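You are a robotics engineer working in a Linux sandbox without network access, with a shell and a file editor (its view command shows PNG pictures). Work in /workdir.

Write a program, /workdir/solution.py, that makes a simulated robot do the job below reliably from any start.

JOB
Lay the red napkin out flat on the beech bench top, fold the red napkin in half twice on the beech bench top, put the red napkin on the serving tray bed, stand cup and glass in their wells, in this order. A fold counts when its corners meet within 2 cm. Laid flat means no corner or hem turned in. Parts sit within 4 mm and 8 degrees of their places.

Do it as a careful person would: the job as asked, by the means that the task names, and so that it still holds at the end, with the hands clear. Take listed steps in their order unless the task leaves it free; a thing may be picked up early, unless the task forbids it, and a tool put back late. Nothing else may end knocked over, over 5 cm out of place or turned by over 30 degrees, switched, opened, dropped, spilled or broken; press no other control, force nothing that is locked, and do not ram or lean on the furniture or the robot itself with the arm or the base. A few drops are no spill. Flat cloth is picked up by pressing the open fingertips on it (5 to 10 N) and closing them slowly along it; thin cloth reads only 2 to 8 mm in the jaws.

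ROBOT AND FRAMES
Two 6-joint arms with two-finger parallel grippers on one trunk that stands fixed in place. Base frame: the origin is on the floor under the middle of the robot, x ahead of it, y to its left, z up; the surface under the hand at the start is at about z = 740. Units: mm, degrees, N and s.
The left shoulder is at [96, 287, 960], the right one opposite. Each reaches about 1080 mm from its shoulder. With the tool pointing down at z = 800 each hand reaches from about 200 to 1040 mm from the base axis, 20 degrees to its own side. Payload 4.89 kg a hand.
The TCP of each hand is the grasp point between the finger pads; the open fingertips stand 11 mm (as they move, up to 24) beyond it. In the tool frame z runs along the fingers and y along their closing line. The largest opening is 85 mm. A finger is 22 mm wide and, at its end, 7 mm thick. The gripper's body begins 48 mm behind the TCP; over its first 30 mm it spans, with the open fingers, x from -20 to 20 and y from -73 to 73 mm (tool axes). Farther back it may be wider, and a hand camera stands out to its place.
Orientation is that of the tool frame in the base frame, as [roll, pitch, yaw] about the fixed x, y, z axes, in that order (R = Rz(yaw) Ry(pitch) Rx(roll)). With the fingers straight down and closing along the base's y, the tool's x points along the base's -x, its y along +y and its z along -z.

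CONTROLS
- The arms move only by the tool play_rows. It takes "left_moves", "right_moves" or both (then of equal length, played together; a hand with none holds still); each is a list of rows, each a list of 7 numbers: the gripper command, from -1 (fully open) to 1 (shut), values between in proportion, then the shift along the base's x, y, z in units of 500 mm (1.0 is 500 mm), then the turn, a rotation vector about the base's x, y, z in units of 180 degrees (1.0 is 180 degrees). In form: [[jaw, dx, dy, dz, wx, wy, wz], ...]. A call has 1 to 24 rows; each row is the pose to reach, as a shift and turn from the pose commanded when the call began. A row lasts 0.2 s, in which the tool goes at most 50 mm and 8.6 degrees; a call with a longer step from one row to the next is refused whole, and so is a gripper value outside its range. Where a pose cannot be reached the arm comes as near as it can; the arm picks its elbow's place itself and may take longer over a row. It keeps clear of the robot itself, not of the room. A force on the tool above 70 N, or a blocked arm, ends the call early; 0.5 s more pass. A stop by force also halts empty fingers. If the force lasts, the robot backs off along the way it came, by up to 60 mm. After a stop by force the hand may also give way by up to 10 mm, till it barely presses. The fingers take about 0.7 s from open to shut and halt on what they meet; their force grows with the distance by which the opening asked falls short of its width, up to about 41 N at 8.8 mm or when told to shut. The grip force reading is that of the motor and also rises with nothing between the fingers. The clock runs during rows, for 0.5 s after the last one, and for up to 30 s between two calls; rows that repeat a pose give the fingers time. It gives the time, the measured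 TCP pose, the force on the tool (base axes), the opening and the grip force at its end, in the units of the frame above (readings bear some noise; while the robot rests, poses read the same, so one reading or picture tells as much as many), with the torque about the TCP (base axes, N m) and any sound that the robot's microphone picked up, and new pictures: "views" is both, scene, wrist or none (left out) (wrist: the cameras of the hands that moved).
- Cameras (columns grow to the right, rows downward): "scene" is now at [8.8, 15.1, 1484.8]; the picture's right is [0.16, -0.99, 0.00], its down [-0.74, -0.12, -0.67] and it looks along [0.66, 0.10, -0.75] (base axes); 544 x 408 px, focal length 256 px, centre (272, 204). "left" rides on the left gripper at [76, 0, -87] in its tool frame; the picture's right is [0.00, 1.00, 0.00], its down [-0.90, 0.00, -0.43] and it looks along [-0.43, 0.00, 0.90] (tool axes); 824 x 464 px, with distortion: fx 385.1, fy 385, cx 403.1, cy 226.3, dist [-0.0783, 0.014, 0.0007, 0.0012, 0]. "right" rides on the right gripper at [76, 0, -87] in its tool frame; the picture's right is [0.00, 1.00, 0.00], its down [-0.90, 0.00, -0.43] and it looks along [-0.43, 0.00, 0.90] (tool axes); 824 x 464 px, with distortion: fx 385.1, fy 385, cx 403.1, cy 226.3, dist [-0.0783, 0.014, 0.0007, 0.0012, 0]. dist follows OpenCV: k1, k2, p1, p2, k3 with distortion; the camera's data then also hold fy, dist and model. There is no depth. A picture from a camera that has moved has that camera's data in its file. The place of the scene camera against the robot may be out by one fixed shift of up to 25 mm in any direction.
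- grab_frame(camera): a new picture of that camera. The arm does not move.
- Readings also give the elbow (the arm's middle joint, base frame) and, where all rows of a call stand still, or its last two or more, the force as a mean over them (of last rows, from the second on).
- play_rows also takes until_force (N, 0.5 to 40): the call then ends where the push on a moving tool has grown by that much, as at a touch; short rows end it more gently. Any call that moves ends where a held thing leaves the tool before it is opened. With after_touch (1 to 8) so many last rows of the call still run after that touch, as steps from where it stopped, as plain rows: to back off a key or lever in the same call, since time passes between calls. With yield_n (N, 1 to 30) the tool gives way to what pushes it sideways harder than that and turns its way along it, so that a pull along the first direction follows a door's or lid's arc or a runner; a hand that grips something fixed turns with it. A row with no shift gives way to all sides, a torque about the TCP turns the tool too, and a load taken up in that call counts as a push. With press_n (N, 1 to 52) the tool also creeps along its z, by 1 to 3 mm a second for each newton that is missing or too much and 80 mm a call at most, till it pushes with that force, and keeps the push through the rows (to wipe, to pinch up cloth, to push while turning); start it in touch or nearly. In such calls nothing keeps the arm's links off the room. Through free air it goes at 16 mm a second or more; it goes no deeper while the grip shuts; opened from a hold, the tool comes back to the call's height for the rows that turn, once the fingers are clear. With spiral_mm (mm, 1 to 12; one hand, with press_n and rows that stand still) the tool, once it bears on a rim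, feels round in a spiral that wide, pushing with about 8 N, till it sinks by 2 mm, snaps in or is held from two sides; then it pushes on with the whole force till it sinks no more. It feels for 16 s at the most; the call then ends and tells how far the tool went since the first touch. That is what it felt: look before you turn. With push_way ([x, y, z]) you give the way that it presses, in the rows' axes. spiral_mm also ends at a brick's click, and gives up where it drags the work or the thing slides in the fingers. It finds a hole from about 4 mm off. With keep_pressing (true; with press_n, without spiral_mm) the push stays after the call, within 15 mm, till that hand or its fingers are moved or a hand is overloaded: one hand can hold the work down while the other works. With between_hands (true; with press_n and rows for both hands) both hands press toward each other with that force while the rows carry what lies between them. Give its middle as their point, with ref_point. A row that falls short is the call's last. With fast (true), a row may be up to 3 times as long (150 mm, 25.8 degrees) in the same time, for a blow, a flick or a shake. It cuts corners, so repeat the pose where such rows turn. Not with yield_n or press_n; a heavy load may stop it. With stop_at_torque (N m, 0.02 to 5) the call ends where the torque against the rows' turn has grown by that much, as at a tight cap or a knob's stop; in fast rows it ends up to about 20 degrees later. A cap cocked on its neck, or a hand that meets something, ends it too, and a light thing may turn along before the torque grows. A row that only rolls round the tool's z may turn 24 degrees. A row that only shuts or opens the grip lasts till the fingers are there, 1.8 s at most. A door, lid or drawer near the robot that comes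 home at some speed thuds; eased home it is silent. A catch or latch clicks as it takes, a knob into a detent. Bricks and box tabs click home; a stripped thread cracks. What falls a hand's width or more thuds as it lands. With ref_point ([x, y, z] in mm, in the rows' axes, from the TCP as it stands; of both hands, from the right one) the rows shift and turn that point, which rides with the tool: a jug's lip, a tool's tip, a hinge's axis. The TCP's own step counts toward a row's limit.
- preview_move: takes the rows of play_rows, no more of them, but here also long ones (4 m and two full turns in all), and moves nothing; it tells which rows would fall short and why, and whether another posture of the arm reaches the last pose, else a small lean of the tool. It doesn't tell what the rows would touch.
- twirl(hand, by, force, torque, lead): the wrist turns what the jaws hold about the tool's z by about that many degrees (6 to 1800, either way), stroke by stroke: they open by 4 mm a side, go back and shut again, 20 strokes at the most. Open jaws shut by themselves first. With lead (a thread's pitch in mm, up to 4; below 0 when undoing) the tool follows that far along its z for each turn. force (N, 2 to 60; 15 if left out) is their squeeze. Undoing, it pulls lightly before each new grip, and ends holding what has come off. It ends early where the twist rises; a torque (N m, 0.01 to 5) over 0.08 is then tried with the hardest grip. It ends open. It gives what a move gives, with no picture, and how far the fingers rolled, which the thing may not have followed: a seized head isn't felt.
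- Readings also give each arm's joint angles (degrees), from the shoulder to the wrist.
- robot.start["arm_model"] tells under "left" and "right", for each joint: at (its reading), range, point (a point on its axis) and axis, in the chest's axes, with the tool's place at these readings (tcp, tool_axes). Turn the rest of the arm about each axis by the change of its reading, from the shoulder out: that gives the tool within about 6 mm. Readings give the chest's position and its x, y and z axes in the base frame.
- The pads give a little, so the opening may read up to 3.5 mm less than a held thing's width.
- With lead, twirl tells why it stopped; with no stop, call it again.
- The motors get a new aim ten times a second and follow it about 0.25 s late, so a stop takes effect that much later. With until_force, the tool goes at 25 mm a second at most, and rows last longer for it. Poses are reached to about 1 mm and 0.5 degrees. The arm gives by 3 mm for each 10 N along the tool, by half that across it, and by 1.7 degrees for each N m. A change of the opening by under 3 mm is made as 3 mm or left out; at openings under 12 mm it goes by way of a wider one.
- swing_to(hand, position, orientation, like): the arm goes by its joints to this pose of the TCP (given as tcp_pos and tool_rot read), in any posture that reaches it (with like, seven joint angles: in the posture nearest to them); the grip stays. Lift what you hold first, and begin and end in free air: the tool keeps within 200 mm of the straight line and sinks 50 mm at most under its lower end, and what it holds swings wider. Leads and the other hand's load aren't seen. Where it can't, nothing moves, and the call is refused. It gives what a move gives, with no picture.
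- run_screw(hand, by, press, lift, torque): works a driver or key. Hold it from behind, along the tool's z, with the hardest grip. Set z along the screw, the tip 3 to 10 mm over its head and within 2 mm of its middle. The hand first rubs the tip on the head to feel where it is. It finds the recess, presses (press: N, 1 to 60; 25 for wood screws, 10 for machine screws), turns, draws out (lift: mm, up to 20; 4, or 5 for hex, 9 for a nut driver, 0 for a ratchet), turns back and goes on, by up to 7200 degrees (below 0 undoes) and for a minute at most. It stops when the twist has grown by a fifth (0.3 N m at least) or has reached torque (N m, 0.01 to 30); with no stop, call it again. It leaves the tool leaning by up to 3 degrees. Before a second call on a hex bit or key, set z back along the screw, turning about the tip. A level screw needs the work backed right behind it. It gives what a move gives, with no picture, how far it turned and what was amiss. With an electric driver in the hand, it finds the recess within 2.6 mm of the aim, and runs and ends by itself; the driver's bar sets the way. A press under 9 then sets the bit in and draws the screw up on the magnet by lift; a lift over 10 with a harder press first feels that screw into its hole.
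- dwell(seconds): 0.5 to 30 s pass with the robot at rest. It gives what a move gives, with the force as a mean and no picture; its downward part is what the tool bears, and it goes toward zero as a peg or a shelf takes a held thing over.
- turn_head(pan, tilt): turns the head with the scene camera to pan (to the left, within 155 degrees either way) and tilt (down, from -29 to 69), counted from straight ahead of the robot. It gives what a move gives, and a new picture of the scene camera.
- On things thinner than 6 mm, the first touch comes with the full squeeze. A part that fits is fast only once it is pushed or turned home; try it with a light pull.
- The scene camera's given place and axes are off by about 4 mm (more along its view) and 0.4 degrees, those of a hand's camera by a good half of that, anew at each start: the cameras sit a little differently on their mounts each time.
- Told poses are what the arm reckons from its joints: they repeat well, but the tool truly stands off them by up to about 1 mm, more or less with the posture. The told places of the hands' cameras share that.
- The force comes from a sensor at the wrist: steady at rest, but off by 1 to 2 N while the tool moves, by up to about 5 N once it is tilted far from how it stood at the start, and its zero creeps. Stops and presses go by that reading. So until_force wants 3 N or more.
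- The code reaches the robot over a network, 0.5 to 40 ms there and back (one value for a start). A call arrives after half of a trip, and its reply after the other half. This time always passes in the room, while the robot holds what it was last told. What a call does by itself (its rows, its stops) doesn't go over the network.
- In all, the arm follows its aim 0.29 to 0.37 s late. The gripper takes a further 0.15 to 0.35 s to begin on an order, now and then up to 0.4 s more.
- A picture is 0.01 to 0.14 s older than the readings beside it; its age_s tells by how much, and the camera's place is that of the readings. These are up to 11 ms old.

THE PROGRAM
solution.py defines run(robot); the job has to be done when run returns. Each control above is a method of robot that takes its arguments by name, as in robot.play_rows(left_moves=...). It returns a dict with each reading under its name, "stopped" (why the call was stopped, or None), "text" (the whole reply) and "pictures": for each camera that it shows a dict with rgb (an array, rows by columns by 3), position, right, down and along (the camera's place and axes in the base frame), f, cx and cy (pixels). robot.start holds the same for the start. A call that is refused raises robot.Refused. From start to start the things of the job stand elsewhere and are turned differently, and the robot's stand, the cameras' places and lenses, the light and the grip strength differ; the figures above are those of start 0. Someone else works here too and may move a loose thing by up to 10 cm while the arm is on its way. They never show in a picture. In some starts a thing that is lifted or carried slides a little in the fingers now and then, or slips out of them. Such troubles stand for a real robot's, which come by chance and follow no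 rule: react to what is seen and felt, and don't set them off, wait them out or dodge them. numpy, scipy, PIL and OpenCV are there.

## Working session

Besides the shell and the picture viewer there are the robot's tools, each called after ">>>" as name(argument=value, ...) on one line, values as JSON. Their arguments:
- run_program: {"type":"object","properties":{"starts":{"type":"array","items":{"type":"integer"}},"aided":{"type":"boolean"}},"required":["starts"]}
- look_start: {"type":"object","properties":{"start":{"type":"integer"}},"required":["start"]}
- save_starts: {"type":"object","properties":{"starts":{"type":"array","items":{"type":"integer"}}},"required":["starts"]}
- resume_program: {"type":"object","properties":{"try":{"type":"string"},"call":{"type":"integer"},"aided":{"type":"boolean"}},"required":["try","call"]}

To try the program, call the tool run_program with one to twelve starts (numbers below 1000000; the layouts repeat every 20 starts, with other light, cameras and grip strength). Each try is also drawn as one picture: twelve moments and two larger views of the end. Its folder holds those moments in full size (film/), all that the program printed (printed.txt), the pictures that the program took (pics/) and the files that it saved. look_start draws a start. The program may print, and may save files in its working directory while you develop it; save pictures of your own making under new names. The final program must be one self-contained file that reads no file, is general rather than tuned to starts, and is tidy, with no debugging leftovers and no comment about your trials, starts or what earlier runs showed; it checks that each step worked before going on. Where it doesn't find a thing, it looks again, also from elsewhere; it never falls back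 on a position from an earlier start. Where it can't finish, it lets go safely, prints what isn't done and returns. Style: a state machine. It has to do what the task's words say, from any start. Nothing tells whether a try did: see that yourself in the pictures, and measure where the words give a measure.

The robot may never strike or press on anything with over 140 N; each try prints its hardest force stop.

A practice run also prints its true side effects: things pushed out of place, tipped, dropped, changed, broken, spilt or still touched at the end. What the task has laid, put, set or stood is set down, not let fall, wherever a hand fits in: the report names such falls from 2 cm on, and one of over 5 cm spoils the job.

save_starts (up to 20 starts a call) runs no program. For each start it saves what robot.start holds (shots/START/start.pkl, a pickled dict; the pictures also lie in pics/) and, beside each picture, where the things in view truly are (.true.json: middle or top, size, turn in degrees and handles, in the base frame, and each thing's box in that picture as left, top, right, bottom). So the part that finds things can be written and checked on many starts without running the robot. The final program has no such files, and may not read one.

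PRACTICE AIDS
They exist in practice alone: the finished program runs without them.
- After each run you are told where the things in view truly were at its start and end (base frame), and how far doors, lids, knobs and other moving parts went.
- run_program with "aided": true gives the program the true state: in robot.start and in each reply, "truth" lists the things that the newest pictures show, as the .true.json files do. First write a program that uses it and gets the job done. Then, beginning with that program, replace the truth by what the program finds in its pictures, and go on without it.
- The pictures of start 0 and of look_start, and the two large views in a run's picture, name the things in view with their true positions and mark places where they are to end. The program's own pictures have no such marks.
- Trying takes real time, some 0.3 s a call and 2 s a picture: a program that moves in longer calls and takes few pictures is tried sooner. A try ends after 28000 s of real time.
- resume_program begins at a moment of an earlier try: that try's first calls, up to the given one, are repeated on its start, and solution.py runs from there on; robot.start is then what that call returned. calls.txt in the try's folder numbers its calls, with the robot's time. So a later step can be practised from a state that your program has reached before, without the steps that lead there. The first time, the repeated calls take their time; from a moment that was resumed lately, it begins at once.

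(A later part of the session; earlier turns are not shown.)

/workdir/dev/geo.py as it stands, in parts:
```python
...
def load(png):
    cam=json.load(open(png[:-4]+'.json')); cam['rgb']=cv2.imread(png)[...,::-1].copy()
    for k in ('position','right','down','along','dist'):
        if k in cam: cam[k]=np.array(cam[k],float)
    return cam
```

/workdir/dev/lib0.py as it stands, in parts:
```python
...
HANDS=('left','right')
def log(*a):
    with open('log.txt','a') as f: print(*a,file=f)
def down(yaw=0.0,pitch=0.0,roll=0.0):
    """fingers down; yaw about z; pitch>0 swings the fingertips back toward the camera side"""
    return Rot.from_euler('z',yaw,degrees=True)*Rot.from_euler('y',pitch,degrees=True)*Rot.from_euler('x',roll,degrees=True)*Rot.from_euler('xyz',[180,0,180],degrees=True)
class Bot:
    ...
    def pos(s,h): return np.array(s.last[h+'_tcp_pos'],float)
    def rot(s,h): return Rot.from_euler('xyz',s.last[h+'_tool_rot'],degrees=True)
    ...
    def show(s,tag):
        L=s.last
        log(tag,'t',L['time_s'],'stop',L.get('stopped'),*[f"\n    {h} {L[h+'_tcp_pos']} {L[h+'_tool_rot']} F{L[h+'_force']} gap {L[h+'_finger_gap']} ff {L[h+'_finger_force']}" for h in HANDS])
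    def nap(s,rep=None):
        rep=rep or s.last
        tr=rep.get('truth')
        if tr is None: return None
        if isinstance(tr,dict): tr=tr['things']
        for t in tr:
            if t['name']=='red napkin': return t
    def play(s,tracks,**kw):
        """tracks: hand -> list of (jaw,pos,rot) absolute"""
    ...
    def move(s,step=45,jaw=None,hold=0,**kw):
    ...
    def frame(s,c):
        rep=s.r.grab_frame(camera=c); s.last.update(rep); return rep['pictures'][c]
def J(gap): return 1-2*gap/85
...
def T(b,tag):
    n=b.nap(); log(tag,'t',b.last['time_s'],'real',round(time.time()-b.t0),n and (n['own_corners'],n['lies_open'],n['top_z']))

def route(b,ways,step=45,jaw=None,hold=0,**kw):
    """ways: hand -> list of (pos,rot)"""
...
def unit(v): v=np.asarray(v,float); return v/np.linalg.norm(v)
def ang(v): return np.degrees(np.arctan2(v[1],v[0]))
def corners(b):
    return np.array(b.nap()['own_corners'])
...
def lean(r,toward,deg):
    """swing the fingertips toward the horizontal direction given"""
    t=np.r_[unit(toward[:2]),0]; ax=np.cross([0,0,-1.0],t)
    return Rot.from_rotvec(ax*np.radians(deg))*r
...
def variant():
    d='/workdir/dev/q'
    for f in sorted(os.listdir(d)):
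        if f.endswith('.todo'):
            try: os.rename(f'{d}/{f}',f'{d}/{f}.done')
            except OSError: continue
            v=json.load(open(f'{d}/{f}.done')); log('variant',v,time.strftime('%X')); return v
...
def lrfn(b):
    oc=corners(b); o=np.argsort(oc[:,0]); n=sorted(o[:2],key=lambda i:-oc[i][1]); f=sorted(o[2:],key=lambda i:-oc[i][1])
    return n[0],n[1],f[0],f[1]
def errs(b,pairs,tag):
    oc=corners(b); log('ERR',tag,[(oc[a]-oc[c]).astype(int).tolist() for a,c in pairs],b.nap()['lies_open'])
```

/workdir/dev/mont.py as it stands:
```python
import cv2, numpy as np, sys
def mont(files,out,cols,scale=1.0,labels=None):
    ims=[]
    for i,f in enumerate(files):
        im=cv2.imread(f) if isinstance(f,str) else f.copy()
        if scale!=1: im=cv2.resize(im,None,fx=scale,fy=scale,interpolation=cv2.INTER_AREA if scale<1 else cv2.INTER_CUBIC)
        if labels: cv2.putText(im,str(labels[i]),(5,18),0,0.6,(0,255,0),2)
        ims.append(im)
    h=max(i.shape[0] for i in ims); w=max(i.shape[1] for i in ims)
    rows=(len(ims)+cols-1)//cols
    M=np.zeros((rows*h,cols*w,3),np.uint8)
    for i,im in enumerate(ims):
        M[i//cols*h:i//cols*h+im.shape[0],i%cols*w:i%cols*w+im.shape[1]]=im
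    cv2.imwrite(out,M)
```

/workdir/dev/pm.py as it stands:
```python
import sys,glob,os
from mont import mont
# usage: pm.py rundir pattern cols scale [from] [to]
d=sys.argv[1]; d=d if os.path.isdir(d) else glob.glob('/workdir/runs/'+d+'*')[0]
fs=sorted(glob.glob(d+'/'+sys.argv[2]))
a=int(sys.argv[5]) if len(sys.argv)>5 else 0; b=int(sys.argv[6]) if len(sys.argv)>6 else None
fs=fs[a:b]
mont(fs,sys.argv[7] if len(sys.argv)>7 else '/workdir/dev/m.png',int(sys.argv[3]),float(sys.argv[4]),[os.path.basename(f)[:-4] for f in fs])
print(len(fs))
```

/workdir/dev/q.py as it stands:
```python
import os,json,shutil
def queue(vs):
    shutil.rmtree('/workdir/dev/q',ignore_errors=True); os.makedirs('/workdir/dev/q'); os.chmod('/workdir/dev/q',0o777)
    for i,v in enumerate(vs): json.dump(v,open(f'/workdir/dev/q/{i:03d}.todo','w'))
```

View /workdir/dev/m.png

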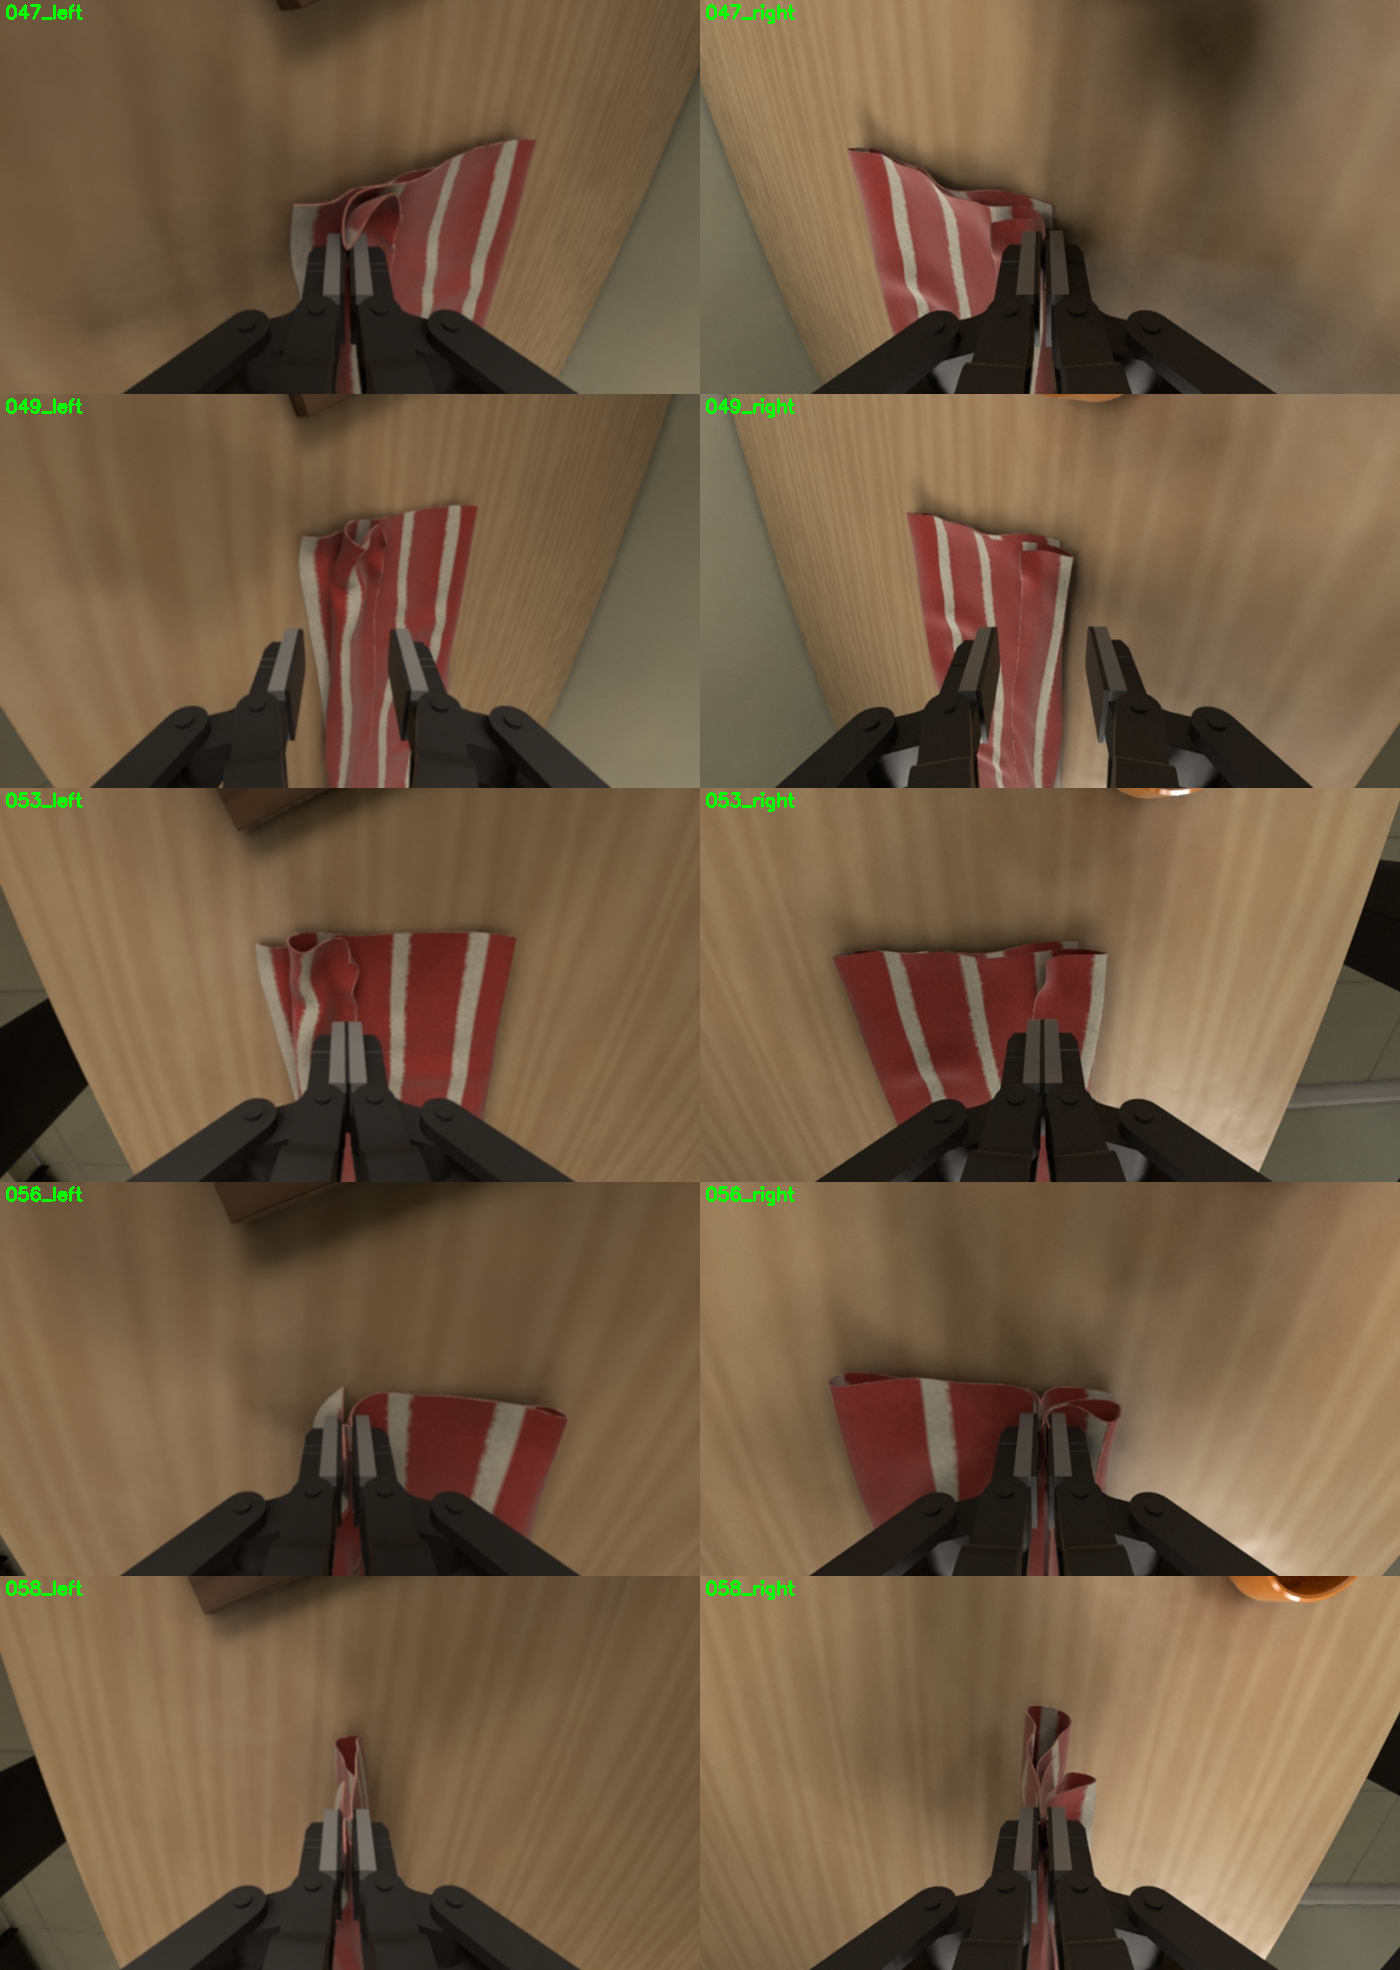

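```bash
cd /workdir/dev; grep -h -E "variant|ERR|UP" ../runs/012*/log.txt | cut -c1-170
sed -i "s/F{L\[h+'_force'\]} gap/F{L[h+'_force']} M{L[h+'_moment']} gap/" lib0.py
cat > e10.py <<'E'
def press(b,spots,gap,force,dg=10):
    route(b,{h:[(np.r_[p[:2],810],r),(np.r_[p[:2],768],r)] for h,(p,r) in spots.items()},jaw=J(gap))
    b.show('above')
    b.play({h:[(J(gap),b.pos(h),b.rot(h))]*5 for h in spots},press_n=force); b.show('pressed')
    b.play({h:[(J(g),b.pos(h),b.rot(h)) for g in [gap]+list(np.arange(gap,9,-dg)[1:])+[0]] for h in spots},press_n=force,views='wrist'); b.show('pinched')
def run(robot):
    v=variant()
    b=Bot(robot); b.frame('scene')
    nl,nr,fl,fr=lrfn(b); oc=corners(b)[:,:2]; C=oc.mean(0); pairs=[(fl,nl),(fr,nr)]
    L=(oc[nl]+oc[fl])/2; R=(oc[nr]+oc[fr])/2; u=unit(L-R); yaw=ang(u)-90; d=np.r_[u[1],-u[0],0]*v['dir']
    sp={'left':(L-u*v['inset'],down(yaw-90)),'right':(R+u*v['inset'],down(yaw+90))}
    press(b,sp,v['gap'],v['force'])
    P={h:b.pos(h) for h in HANDS}
    route(b,{h:[(P[h]+[0,0,200]-d*v['back'],b.rot(h))] for h in HANDS},step=30,views='both',hold=2); b.show('up'); T(b,'up')
    route(b,{h:[(P[h]+d*(s-v['back'])+[0,0,z],lean(sp[h][1],-d,a*v['tilt'])) for s,z,a in ((15,165,0),(170,25,1),(200,4,1))] for h in HANDS},step=25,views='both'); b.show('laid'); errs(b,pairs,'held')
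    b.move(**{h:(b.pos(h)+[0,0,6],None) for h in HANDS},jaw=J(30))
    b.move(**{h:(b.pos(h)-b.rot(h).apply([0,0,80]),None) for h in HANDS},views='both'); errs(b,pairs,'off'); T(b,'off')
E
cat lib0.py e10.py > ../solution.py
python3 -c "
from q import queue
queue([dict(inset=14,gap=40,force=8,dir=1,back=0,tilt=0),dict(inset=14,gap=60,force=10,dir=-1,back=0,tilt=30)])"
```

```text
variant {'f': {'gap': 30, 'inset': 20, 'tin': 33, 'tilt': 48}, 'p': {'inset': 12, 'gap': 40, 'roll': 0}} 18:04:53
ERR held [[317, -7, 11], [346, 1, 7]] 0.97
ERR off [[317, -7, 11], [346, 2, 7]] 0.97
ERR patted [[324, -7, 9], [348, 3, 6]] 0.97
UP [np.float64(850.0), np.float64(752.0), np.float64(849.0), np.float64(747.0)]
variant {'f': {'gap': 20, 'inset': 13, 'tin': 24, 'tilt': 35}, 'p': {'inset': 12, 'gap': 40, 'roll': 3}} 18:04:16
ERR held [[10, -310, 5], [232, -111, -8]] 0.36
ERR off [[10, -310, 5], [232, -111, -8]] 0.36
ERR patted [[10, -310, 5], [232, -111, -8]] 0.36
UP [np.float64(863.0), np.float64(749.0), np.float64(871.0), np.float64(741.0)]
variant {'f': {'gap': 24, 'inset': 6, 'tin': 18, 'tilt': 35}, 'p': {'inset': 25, 'along': 25, 'gap': 84, 'diag': 1}} 18:04:52
ERR held [[142, 29, 0], [259, 20, -1]] 0.27
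ERR off [[142, 29, 0], [259, 19, -1]] 0.27
ERR patted [[142, 29, 0], [259, 19, -1]] 0.27
UP [np.float64(741.0), np.float64(741.0), np.float64(742.0), np.float64(741.0)]
variant {'f': {'gap': 30, 'inset': 20, 'tin': 33, 'tilt': 35, 'sweep': 1}, 'p': {'inset': 22, 'gap': 60, 'roll': 3}} 18:04:54
ERR held [[161, 124, -23], [308, 43, 14]] 0.27
ERR off [[161, 124, -23], [308, 43, 14]] 0.27
ERR patted [[161, 124, -23], [311, 41, 2]] 0.27
UP [np.float64(764.0), np.float64(741.0), np.float64(742.0), np.float64(744.0)]
variant {'f': {'gap': 24, 'inset': 6, 'tin': 18, 'tilt': 35}, 'p': {'inset': 22, 'gap': 60, 'roll': 3}} 18:04:16
ERR held [[121, 1, -1], [41, -32, -15]] 0.22
ERR off [[121, 0, -1], [20, -35, 2]] 0.23
ERR patted [[121, 0, -2], [28, -37, -14]] 0.23
UP [np.float64(847.0), np.float64(775.0), np.float64(866.0), np.float64(892.0)]
variant {'f': {'gap': 30, 'inset': 12, 'along': 22, 'tin': 20, 'tilt': 60, 'par': 1}, 'p': {'inset': 50, 'gap': 84, 'roll': 0, 'force': 10}} 18:04:17
variant {'f': {'gap': 20, 'inset': 13, 'tin': 24, 'tilt': 35}, 'p': {'inset': 50, 'gap': 84, 'roll': 0, 'force': 10}} 18:04:52
ERR held [[13, -5, 2], [24, 9, 7]] 0.44
ERR off [[-54, 0, 12], [21, 14, 17]] 0.47
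ERR patted [[-58, -1, 7], [20, 12, 14]] 0.47
UP [np.float64(766.0), np.float64(810.0), np.float64(822.0), np.float64(847.0)]
variant {'f': {'gap': 30, 'inset': 20, 'tin': 33, 'tilt': 35}, 'p': {'inset': 38, 'gap': 60, 'roll': 0, 'force': 10}} 18:04:51
ERR held [[38, -12, 16], [19, 8, 15]] 0.43
ERR off [[53, -11, 13], [20, 7, 14]] 0.43
ERR patted [[55, -10, 9], [19, 6, 13]] 0.44
UP [np.float64(845.0), np.float64(868.0), np.float64(817.0), np.float64(861.0)]
variant {'f': {'gap': 30, 'inset': 12, 'along': 22, 'tin': 20, 'tilt': 60, 'par': 1}, 'p': {'inset': 12, 'gap': 40, 'roll': 3}} 18:04:53
variant {'f': {'gap': 30, 'inset': 20, 'tin': 33, 'tilt': 35}, 'p': {'inset': 12, 'gap': 40, 'roll': 0}} 18:04:14
ERR held [[78, -9, 4], [14, -50, 13]] 0.28
ERR off [[79, -9, 2], [4, -57, 16]] 0.28
ERR patted [[79, -9, 2], [2, -57, 13]] 0.28
UP [np.float64(840.0), np.float64(746.0), np.float64(756.0), np.float64(846.0)]
variant {'f': {'gap': 30, 'inset': 20, 'tin': 33, 'tilt': 35, 'sweep': 1}, 'p': {'inset': 25, 'along': 25, 'gap': 84, 'diag': 1}} 18:04:17
ERR held [[289, -151, 11], [32, -17, 16]] 0.58
ERR off [[288, -152, 11], [2, -19, 12]] 0.58
ERR patted [[289, -152, 10], [3, -19, 11]] 0.59
UP [np.float64(837.0), np.float64(751.0), np.float64(824.0), np.float64(846.0)]
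variant {'f': {'gap': 30, 'inset': 20, 'tin': 33, 'tilt': 48}, 'p': {'inset': 38, 'gap': 60, 'roll': 0, 'force': 10}} 18:04:16
ERR held [[42, -26, 3], [249, -12, 18]] 0.27
ERR off [[42, -26, 3], [249, -12, 18]] 0.27
ERR patted [[42, -26, 3], [249, -12, 18]] 0.27
UP [np.float64(741.0), np.float64(744.0), np.float64(745.0), np.float64(763.0)]
```

>>> resume_program(try="006_start9", call=30, aided=true)

```text
start 9: the program ran to its end; ended at 107 s after 8 calls; force stops 0; side effects: none; picture: runs/013_start9/film.png
truly, at the start (base frame, mm): red napkin middle [718.0, -240.0, 748.0], its own corners [[676.0, -117.0, 741.0], [771.0, -291.0, 758.0], [730.0, -193.0, 755.0], [845.0, -234.0, 749.0]], 36% lying open; beech bench top top [730.0, 200.0, 740.0], turned 90.0 degrees; serving tray bed top [629.0, 534.0, 746.0], turned 112.0 degrees; serving tray middle [590.0, 518.0, 747.0], turned 112.0 degrees; orange demitasse cup middle [486.0, -177.0, 767.0], turned 161.0 degrees; small water glass middle [481.0, -285.0, 778.0], turned 95.0 degrees; almond cookie box middle [435.0, -470.0, 759.0], turned -3.0 degrees; shipping label middle [675.0, -525.0, 815.0], turned -90.0 degrees
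truly, at the end (base frame, mm): red napkin middle [784.0, 97.0, 743.0], its own corners [[685.0, 275.0, 742.0], [705.0, 269.0, 754.0], [728.0, -79.0, 751.0], [719.0, -78.0, 742.0]], 49% lying open; beech bench top top [730.0, 200.0, 740.0], turned 90.0 degrees; serving tray middle [590.0, 518.0, 747.0], turned 112.0 degrees; orange demitasse cup middle [486.0, -177.0, 767.0], turned 161.0 degrees; small water glass middle [481.0, -285.0, 778.0], turned 95.0 degrees
```

>>> resume_program(try="006_start9", call=30, aided=true)

```text
start 9: the program ran to its end; ended at 109 s after 8 calls; force stops 0; side effects: none; picture: runs/014_start9/film.png
truly, at the start (base frame, mm): red napkin middle [718.0, -240.0, 748.0], its own corners [[676.0, -117.0, 741.0], [771.0, -291.0, 758.0], [730.0, -193.0, 755.0], [845.0, -234.0, 749.0]], 36% lying open; beech bench top top [730.0, 200.0, 740.0], turned 90.0 degrees; serving tray bed top [629.0, 534.0, 746.0], turned 112.0 degrees; serving tray middle [590.0, 518.0, 747.0], turned 112.0 degrees; orange demitasse cup middle [486.0, -177.0, 767.0], turned 161.0 degrees; small water glass middle [481.0, -285.0, 778.0], turned 95.0 degrees; almond cookie box middle [435.0, -470.0, 759.0], turned -3.0 degrees; shipping label middle [675.0, -525.0, 815.0], turned -90.0 degrees
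truly, at the end (base frame, mm): red napkin middle [547.0, 77.0, 743.0], its own corners [[604.0, 273.0, 742.0], [616.0, 262.0, 741.0], [646.0, -90.0, 743.0], [636.0, -83.0, 748.0]], 51% lying open; beech bench top top [730.0, 200.0, 740.0], turned 90.0 degrees; serving tray bed top [629.0, 534.0, 746.0], turned 112.0 degrees; serving tray middle [590.0, 518.0, 747.0], turned 112.0 degrees; orange demitasse cup middle [486.0, -177.0, 767.0], turned 161.0 degrees; small water glass middle [481.0, -285.0, 778.0], turned 95.0 degrees; almond cookie box middle [435.0, -470.0, 759.0], turned -3.0 degrees
```

```bash
cd /workdir/dev; cat ../runs/013*/log.txt ../runs/014*/log.txt | cut -c1-170; python3 pm.py 014 'pics/*[lr][ei]*t.png' 4 0.45 -8; cp m.png m2.png;  python3 pm.py 013 'pics/*[lr][ei]*t.png' 4 0.45 -8; python3 -c "
import cv2,numpy as np
cv2.imwrite('m.png',np.vstack([cv2.imread('m.png'),cv2.imread('m2.png')]))"
```

```text
variant {'inset': 14, 'gap': 40, 'force': 8, 'dir': 1, 'back': 0, 'tilt': 0} 18:20:02
above t 89.8 stop None 
    left [644.8, 252.9, 767.4] [-179.8, 0.1, 95.4] F[-0.1, 0.2, -0.2] M[-0.03, -0.01, 0.0] gap 40.3 ff 0.0 
    right [675.8, -68.6, 768.1] [-179.8, -0.4, -84.6] F[0.1, -0.3, 0.5] M[0.04, 0.03, 0.0] gap 40.0 ff 0.1
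pressed t 91.5 stop None 
    left [645.0, 252.9, 763.5] [-180.0, 0.2, 95.4] F[0.7, 0.8, 7.0] M[-0.01, 0.03, 0.01] gap 40.3 ff 0.8 
    right [676.1, -68.2, 764.3] [-179.9, -0.4, -84.6] F[-1.6, -0.6, 7.4] M[-0.02, 0.07, 0.0] gap 40.3 ff 0.7
pinched t 98.9 stop None 
    left [645.0, 253.0, 765.3] [179.5, 0.1, 95.4] F[0.7, 1.5, 8.5] M[-0.1, -0.06, 0.01] gap 1.6 ff 9.1 
    right [676.4, -67.8, 766.0] [-179.5, -0.4, -84.6] F[1.1, 0.3, 8.1] M[-0.01, 0.03, 0.0] gap 1.9 ff 16.3
up t 101.4 stop None 
    left [644.5, 252.7, 961.4] [179.8, 0.0, 95.4] F[0.0, 0.4, -0.6] M[-0.05, 0.0, -0.02] gap 1.6 ff 8.3 
    right [675.9, -68.0, 963.0] [-179.8, -0.4, -84.6] F[0.2, -0.1, -0.1] M[0.04, 0.04, -0.03] gap 1.9 ff 16.4
up t 101.4 real 39 ([[654.0, 271.0, 769.0], [653.0, 264.0, 784.0], [682.0, -85.0, 780.0], [679.0, -83.0, 777.0]], 0.12, 949.0)
laid t 104.9 stop None 
    left [844.2, 271.7, 769.7] [-179.9, 0.0, 95.4] F[-0.5, 0.0, 0.2] M[-0.01, -0.04, 0.01] gap 1.6 ff 8.4 
    right [875.0, -50.4, 769.3] [-179.9, 0.1, -84.6] F[-0.2, -0.2, 0.3] M[0.04, 0.0, -0.01] gap 1.9 ff 16.0
ERR held [[21, -7, 12], [8, -1, 9]] 0.49
ERR off [[20, -6, 12], [9, -1, 9]] 0.49
off t 107.5 real 66 ([[685.0, 275.0, 742.0], [705.0, 269.0, 754.0], [728.0, -79.0, 751.0], [719.0, -78.0, 742.0]], 0.49, 758.0)
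variant {'inset': 14, 'gap': 60, 'force': 10, 'dir': -1, 'back': 0, 'tilt': 30} 18:21:41
above t 89.7 stop None 
    left [645.2, 253.0, 768.0] [-179.9, 0.1, 95.4] F[-0.2, 0.4, -0.1] M[-0.05, -0.01, 0.0] gap 60.5 ff 0.0 
    right [676.1, -68.6, 768.2] [-179.9, -0.4, -84.6] F[0.1, 0.0, 0.9] M[0.01, 0.01, 0.02] gap 60.5 ff 0.1
pressed t 91.4 stop None 
    left [645.2, 253.3, 759.6] [-179.9, 0.2, 95.4] F[-1.6, 0.9, 12.3] M[-0.09, 0.11, 0.0] gap 61.1 ff 2.7 
    right [676.5, -68.2, 760.4] [-179.9, -0.4, -84.5] F[-1.7, -1.1, 11.2] M[-0.01, 0.19, 0.03] gap 60.8 ff 2.5
pinched t 99.4 stop None 
    left [645.2, 252.7, 765.1] [179.6, 0.2, 95.4] F[0.9, -1.0, 8.2] M[-0.09, -0.1, 0.0] gap 1.9 ff 9.8 
    right [676.4, -68.2, 766.0] [-179.5, -0.2, -84.5] F[-0.5, -0.4, 10.0] M[-0.01, 0.04, -0.01] gap 2.4 ff 15.3
up t 101.9 stop None 
    left [644.6, 252.6, 960.6] [179.9, 0.1, 95.4] F[0.1, 0.0, -0.1] M[-0.01, 0.01, -0.02] gap 1.9 ff 9.7 
    right [675.8, -68.1, 961.1] [-179.7, -0.2, -84.5] F[0.3, -0.1, 0.2] M[0.03, 0.05, -0.01] gap 2.4 ff 16.2
up t 101.9 real 36 ([[658.0, 276.0, 788.0], [650.0, 262.0, 781.0], [682.0, -87.0, 786.0], [683.0, -78.0, 790.0]], 0.12, 953.0)
laid t 105.2 stop None 
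    left [446.0, 234.7, 769.5] [150.0, 0.0, 95.3] F[-0.5, 1.1, 1.0] M[-0.18, 0.06, -0.09] gap 1.9 ff 9.7 
    right [477.1, -86.4, 770.4] [-150.2, 0.0, -85.0] F[1.0, -0.3, 1.7] M[0.05, 0.29, 0.03] gap 2.4 ff 15.7
ERR held [[12, -11, -1], [10, -7, -5]] 0.5
ERR off [[12, -11, -1], [10, -7, -5]] 0.51
off t 108.7 real 60 ([[604.0, 273.0, 742.0], [616.0, 262.0, 741.0], [646.0, -90.0, 743.0], [636.0, -83.0, 748.0]], 0.51, 767.0)
8
8
```

View /workdir/dev/m.png

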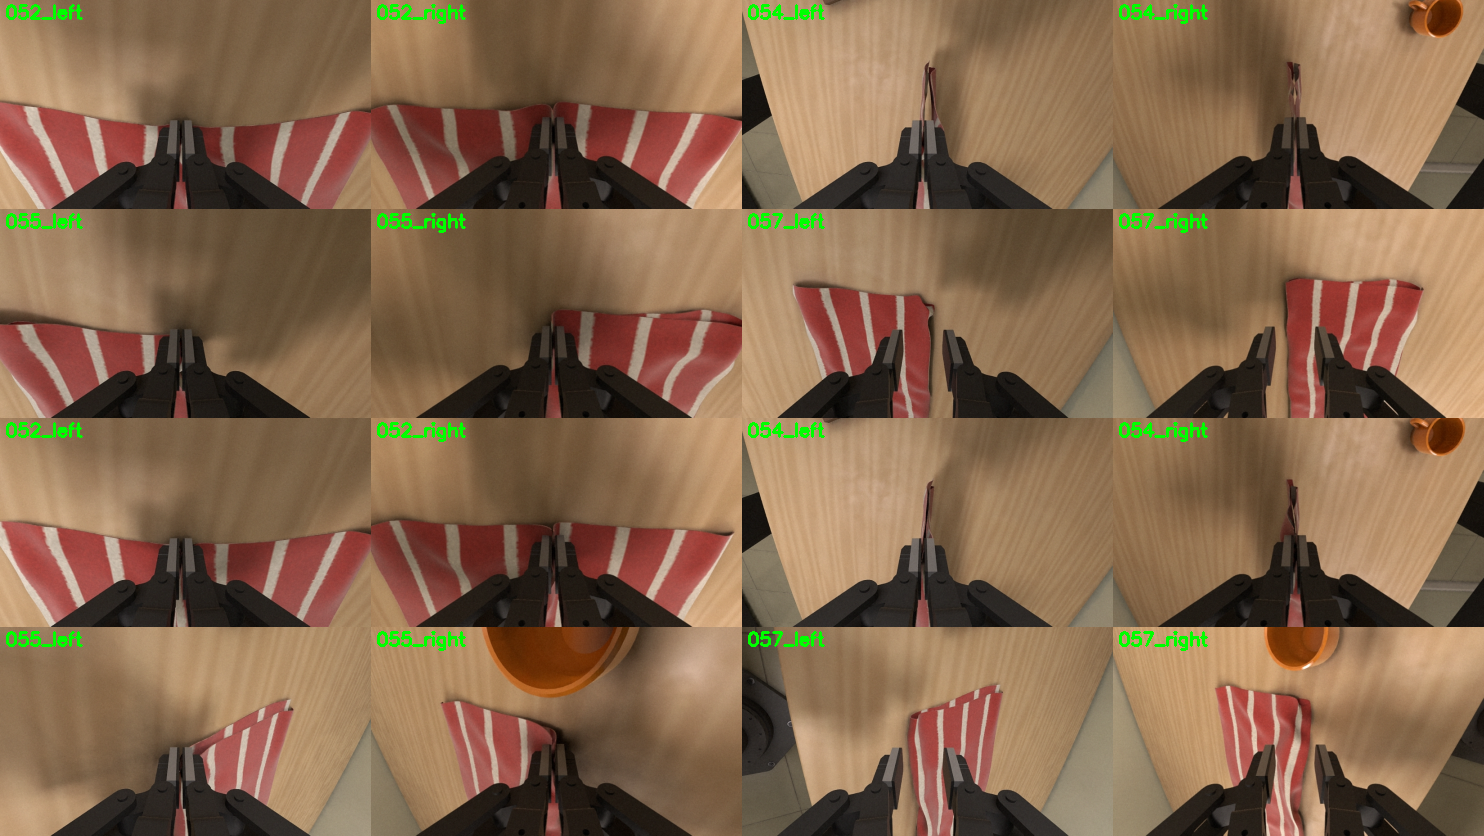

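```bash
cd /workdir/dev; tail -2 ../runs/014*/calls.txt
cat > e11.py <<'E'
def press(b,spots,gap,force,dg=10,z=768):
    route(b,{h:[(np.r_[p[:2],786]-r.apply([0,0,24]),r),(np.r_[p[:2],z-24]-r.apply([0,0,24]),r)] for h,(p,r) in spots.items()},jaw=J(gap))
    b.play({h:[(J(gap),b.pos(h),b.rot(h))]*5 for h in spots},press_n=force); b.show('pressed')
    b.play({h:[(J(g),b.pos(h),b.rot(h)) for g in [gap]+list(np.arange(gap,9,-dg)[1:])+[0]] for h in spots},press_n=force,views='wrist'); b.show('pinched')
def spread(b,tag):
    oc=corners(b); log('SPREAD',tag,round(max(np.linalg.norm(a-c) for a in oc for c in oc),1),(oc-oc.mean(0)).round().astype(int).tolist(),b.nap()['lies_open'],b.nap()['top_z'])
def run(robot):
    v=variant()
    b=Bot(robot); b.frame('scene')
    oc=corners(b)[:,:2]; L=(oc[0]+oc[1])/2; R=(oc[2]+oc[3])/2; u=unit(L-R); n=np.array([u[1],-u[0]]); M=(L+R)/2
    if (np.array(b.nap()['centre'][:2])-M)@n<0: n=-n
    yaw=ang(u)-90; d=np.r_[u,0]*v['dir']
    if v['hands']==1:
        b.move(right=([450,-200,1000],down(0)),left=(b.pos('left')+[0,0,40],None))
        sp={'left':(M+n*v['at'],down(yaw))}
    else:
        near,far=sorted([M+n*v['at'],M+n*v['at2']],key=lambda p:p[0]); x=np.array([u[1],-u[0]])
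        sp={'left':(far,lean(down(yaw+v['fy']),-x,v['lf'])),'right':(near,lean(down(yaw),x,v['ln']))}
        route(b,{'left':[(np.r_[far+u*200,900],sp['left'][1])],'right':[(np.r_[near-u*200,900],sp['right'][1])]})
    press(b,sp,v['gap'],v['force'],z=771)
    P={h:b.pos(h) for h in sp}
    route(b,{h:[(P[h]+[0,0,200],b.rot(h))] for h in sp},step=30,views='both',hold=2); b.show('up'); spread(b,'up')
    route(b,{h:[(P[h]+d*s+[0,0,z],lean(sp[h][1],-d,a*v['tilt'])) for s,z,a in ((15,165,0),(170,25,1),(200,6,1))] for h in sp},step=25,views='both'); b.show('laid'); spread(b,'held')
    b.move(**{h:(b.pos(h)+[0,0,6],None) for h in sp},jaw=J(30))
    b.move(**{h:(b.pos(h)-b.rot(h).apply([0,0,120]),None) for h in sp},views='both'); spread(b,'off')
E
cat lib0.py e11.py > ../solution.py
python3 -c "
from q import queue
queue([dict(hands=1,at=70,gap=70,force=10,dir=1,tilt=20),dict(hands=1,at=45,gap=84,force=10,dir=1,tilt=0)])"
```

```text
37 106.8 s play_rows
38 108.7 s play_rows
```

>>> resume_program(try="014_start9", call=38, aided=true)

```text
start 9: the program ran to its end; ended at 135 s after 9 calls; force stops 0; side effects: none; picture: runs/015_start9/film.png
truly, at the start (base frame, mm): red napkin middle [718.0, -240.0, 748.0], its own corners [[676.0, -117.0, 741.0], [771.0, -291.0, 758.0], [730.0, -193.0, 755.0], [845.0, -234.0, 749.0]], 36% lying open; beech bench top top [730.0, 200.0, 740.0], turned 90.0 degrees; serving tray bed top [629.0, 534.0, 746.0], turned 112.0 degrees; serving tray middle [590.0, 518.0, 747.0], turned 112.0 degrees; orange demitasse cup middle [486.0, -177.0, 767.0], turned 161.0 degrees; small water glass middle [481.0, -285.0, 778.0], turned 95.0 degrees; almond cookie box middle [435.0, -470.0, 759.0], turned -3.0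 degrees; shipping label middle [675.0, -525.0, 815.0], turned -90.0 degrees
truly, at the end (base frame, mm): red napkin middle [539.0, 210.0, 748.0], its own corners [[631.0, 146.0, 741.0], [607.0, 180.0, 740.0], [624.0, 122.0, 741.0], [605.0, 106.0, 745.0]], 28% lying open; beech bench top top [730.0, 200.0, 740.0], turned 90.0 degrees; serving tray bed top [629.0, 534.0, 746.0], turned 112.0 degrees; serving tray middle [590.0, 518.0, 747.0], turned 112.0 degrees; orange demitasse cup middle [486.0, -177.0, 767.0], turned 161.0 degrees; small water glass middle [481.0, -285.0, 778.0], turned 95.0 degrees; almond cookie box middle [435.0, -470.0, 759.0], turned -3.0 degrees; sugar cube box middle [558.0, -520.0, 755.0], turned -87.0 degrees; shipping label middle [675.0, -525.0, 815.0], turned -90.0 degrees; ground coffee pack middle [435.0, -565.0, 760.0], turned 2.0 degrees
```

```bash
cd /workdir/dev; cat ../runs/015*/log.txt | grep -v '  right'| cut -c1-170; python3 pm.py 015 'pics/*left.png' 2 0.8 -4
```

```text
variant {'hands': 1, 'at': 70, 'gap': 70, 'force': 10, 'dir': 1, 'tilt': 20} 18:25:17
pressed t 117.8 stop None 
    left [555.8, 84.1, 757.1] [-180.0, 0.0, -174.9] F[-2.7, 0.8, 11.0] M[0.11, -0.01, 0.04] gap 71.2 ff 3.1 
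pinched t 126.3 stop None 
    left [557.1, 84.6, 765.3] [180.0, 0.2, -174.9] F[-0.4, 0.1, 11.5] M[0.02, -0.04, -0.01] gap 2.9 ff 8.4 
up t 128.8 stop None 
    left [555.5, 84.4, 960.8] [179.9, 0.0, -174.9] F[-0.3, -0.1, -0.4] M[0.01, -0.03, -0.01] gap 2.4 ff 8.5 
SPREAD up 70.1 [[2, 26, 10], [4, 24, 20], [6, -22, -6], [-12, -28, -24]] 0.09 966.0
laid t 132.0 stop None 
    left [540.4, 284.1, 771.4] [-159.9, 0.2, -175.2] F[-0.5, 0.3, 1.4] M[-0.04, -0.04, 0.02] gap 2.9 ff 8.2 
SPREAD held 74.2 [[14, 7, -1], [-10, 42, -2], [7, -16, -1], [-12, -32, 3]] 0.26 787.0
SPREAD off 74.2 [[14, 8, -1], [-10, 42, -2], [7, -16, -1], [-12, -32, 3]] 0.28 787.0
4
```

View /workdir/dev/m.png

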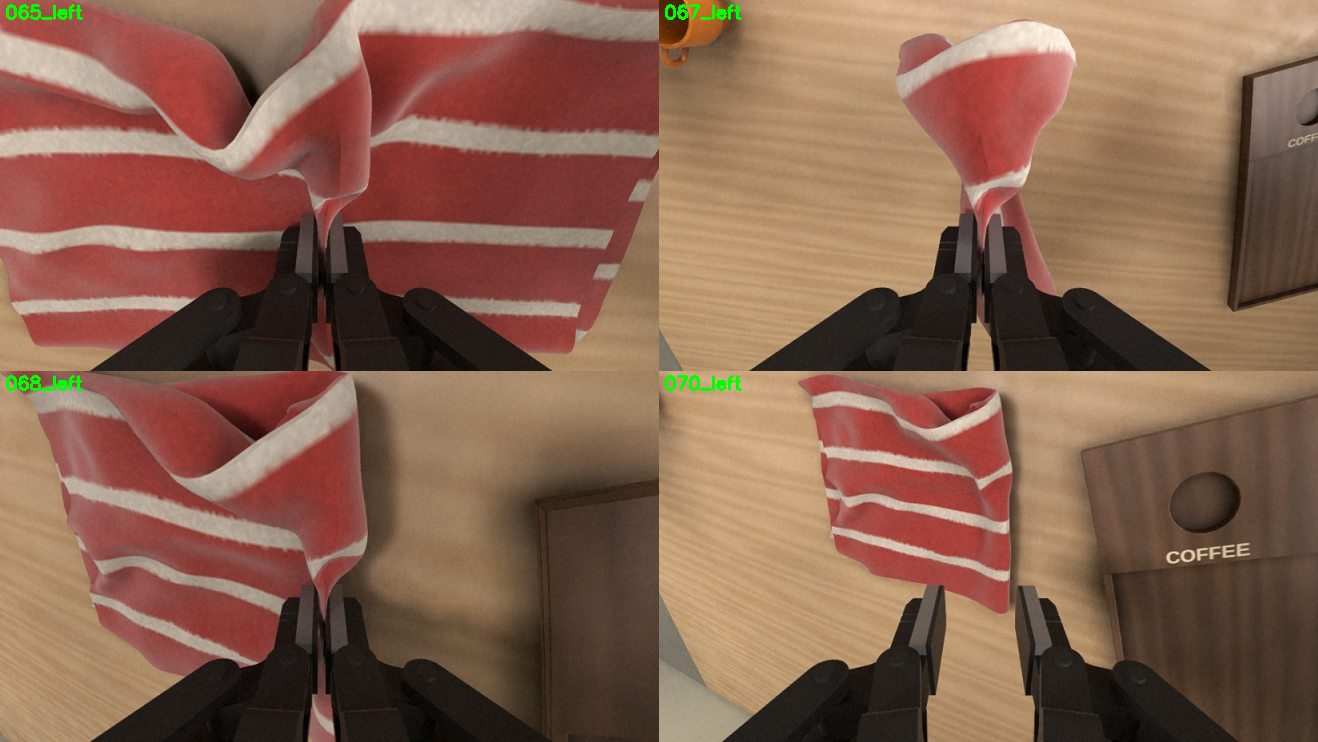

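```bash
cd /workdir/dev; python3 - <<'E'
import pickle,json
s=pickle.load(open('../shots/0/start.pkl','rb'))
am=s['arm_model']
for h in ('left','right'):
    print(h)
    m=am[h]
    if isinstance(m,dict):
        for k,v in m.items():
            if isinstance(v,list) and isinstance(v[0],dict):
                for j in v: print('  ',j)
            else: print('  ',k,v)
print([k for k in am if k not in('left','right')])
print({k:v for k,v in s.items() if k not in('pictures','arm_model','text')})
E
tail -5 ../runs/006*/log.txt; ls ../runs/006*/pics | tail -8
```

```text
left
   at [-15.02, 13.24, 0.0, 90.29, 103.54, 89.99, -15.01]
   range [[-170.0, 170.0], [-95.0, 112.0], [0.0, 0.0], [2.0, 164.0], [-66.0, 273.0], [-170.0, 170.0], [-175.0, 175.0]]
   point [[60.0, 420.0, 0.0], [95.8, 286.7, 0.0], [95.8, 286.7, 0.0], [155.8, 438.4, 413.7], [523.9, 537.2, 322.0], [556.8, 414.5, 322.0], [653.4, 440.4, 222.0]]
   axis [[0.0, 0.0, -1.0], [-0.2591, 0.9659, 0.0], [0.0, 0.0, 0.0], [-0.2591, 0.9659, 0.0], [0.2591, -0.9659, 0.0], [0.9659, 0.2591, 0.0002], [-0.0002, 0.0001, 1.0]]
   slides [False, False, False, False, False, False, False]
   tcp [653.5, 440.4, 80.0]
   tool_axes [[-1.0, 0.0, -0.0002], [0.0, 1.0, -0.0001], [0.0002, -0.0001, -1.0]]
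right
   at [19.74, 11.15, 0.0, 87.37, 98.56, 90.01, 19.72]
   range [[-170.0, 170.0], [-95.0, 112.0], [0.0, 0.0], [2.0, 164.0], [-66.0, 273.0], [-170.0, 170.0], [-175.0, 175.0]]
   point [[60.0, -420.0, 0.0], [13.4, -290.1, 0.0], [13.4, -290.1, 0.0], [135.0, -385.6, 417.0], [499.9, -254.7, 358.9], [457.0, -135.2, 358.9], [551.2, -101.4, 259.0]]
   axis [[0.0, 0.0, 1.0], [-0.3378, 0.9412, 0.0], [0.0, 0.0, 0.0], [-0.3378, 0.9412, 0.0], [0.3378, -0.9412, 0.0], [-0.9412, -0.3378, -0.0007], [0.0007, 0.0001, -1.0]]
   slides [False, False, False, False, False, False, False]
   tcp [551.3, -101.4, 116.9]
   tool_axes [[-1.0, -0.0004, -0.0007], [-0.0004, 1.0, 0.0001], [0.0007, 0.0001, -1.0]]
[]
{'stopped': None, 'time_s': 0.0, 'left_tcp_pos': [653.4, 440.3, 1040.0], 'left_tool_rot': [180.0, 0.0, 180.0], 'left_force': [0.0, 0.0, 0.0], 'left_moment': [0.0, 0.0, 0.0], 'left_finger_gap': 85.1, 'left_finger_force': 0.0, 'left_joint angles': [-15.0, 13.2, 0.0, 90.3, 103.5, 90.0, -15.0], 'left_elbow': [156.2, 437.8, 1374.0], 'right_tcp_pos': [551.3, -101.3, 1076.9], 'right_tool_rot': [180.0, 0.0, 180.0], 'right_force': [0.0, 0.0, 0.0], 'right_moment': [0.0, 0.0, 0.0], 'right_finger_gap': 85.1, 'right_finger_force': 0.1, 'right_joint angles': [19.7, 11.2, 0.0, 87.4, 98.6, 90.0, 19.7], 'right_elbow': [134.9, -385.8, 1377.0], 'chest position': [0.2, -0.0, 960.1], 'chest axes': [[1.0, 0.0, 0.0], [0.0, 1.0, 0.0], [0.0, 0.0, 1.0]], 'head pan, tilt': [9.0, 48.3]}
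laid t 80.5 stop None 
    left [799.1, 263.7, 768.2] [-179.9, -0.2, 90.0] F[-0.4, -2.2, -0.2] gap 1.9 ff 42.0 
    right [799.2, -63.9, 768.8] [179.7, 0.1, -89.9] F[-0.3, 2.3, 0.8] gap 1.6 ff 6.2
laid t 80.5 real 48 ([[472.0, 258.0, 741.0], [799.0, 275.0, 744.0], [832.0, -80.0, 741.0], [506.0, -95.0, 741.0]], 0.93, 759.0)
end t 86.2 real 56 ([[473.0, 258.0, 741.0], [814.0, 275.0, 741.0], [844.0, -71.0, 741.0], [507.0, -95.0, 741.0]], 0.96, 755.0)
039_scene.json
039_scene.png
042_left.json
042_left.png
042_right.json
042_right.png
042_scene.json
042_scene.png
```

```bash
cd /workdir/dev; python3 pm.py 006 'pics/042_[lr]*t.png' 2 0.9; cat e5.py | tail -20
```

```text
2
def run(robot):
    b=Bot(robot); b.frame('scene')
    oc=corners(b)[:,:2]
    pinch2(b,hem_spots(oc[1],oc[2],oc.mean(0))); T(b,'pinched')
    L,R=b.pos('left'),b.pos('right'); w=np.linalg.norm(L-R)/2; log('w',w)
    y0=100
    route(b,{'left':[([600,y0+w,1000],down(-90)),([480,y0+w,1110],down(-90))],'right':[([600,y0-w,1000],down(90)),([480,y0-w,1110],down(90))]}); b.show('hang')
    stretch(b); b.frame('scene'); T(b,'hang')
    L,R=b.pos('left'),b.pos('right'); w=np.linalg.norm(L-R)/2; log('w',w)
    path=[(440,1100),(450,1060),(760,790),(800,768)]
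    route(b,{h:[([x,y0+s*w,z],down(-90*s)) for x,z in path] for h,s in (('left',1),('right',-1))},step=35,views='scene'); b.show('laid'); T(b,'laid')
    release(b,HANDS)
    b.move(left=([600,450,1000],down(0)),right=([600,y0,1120],down(0,20)),views='both',jaw=-1); T(b,'end')
```

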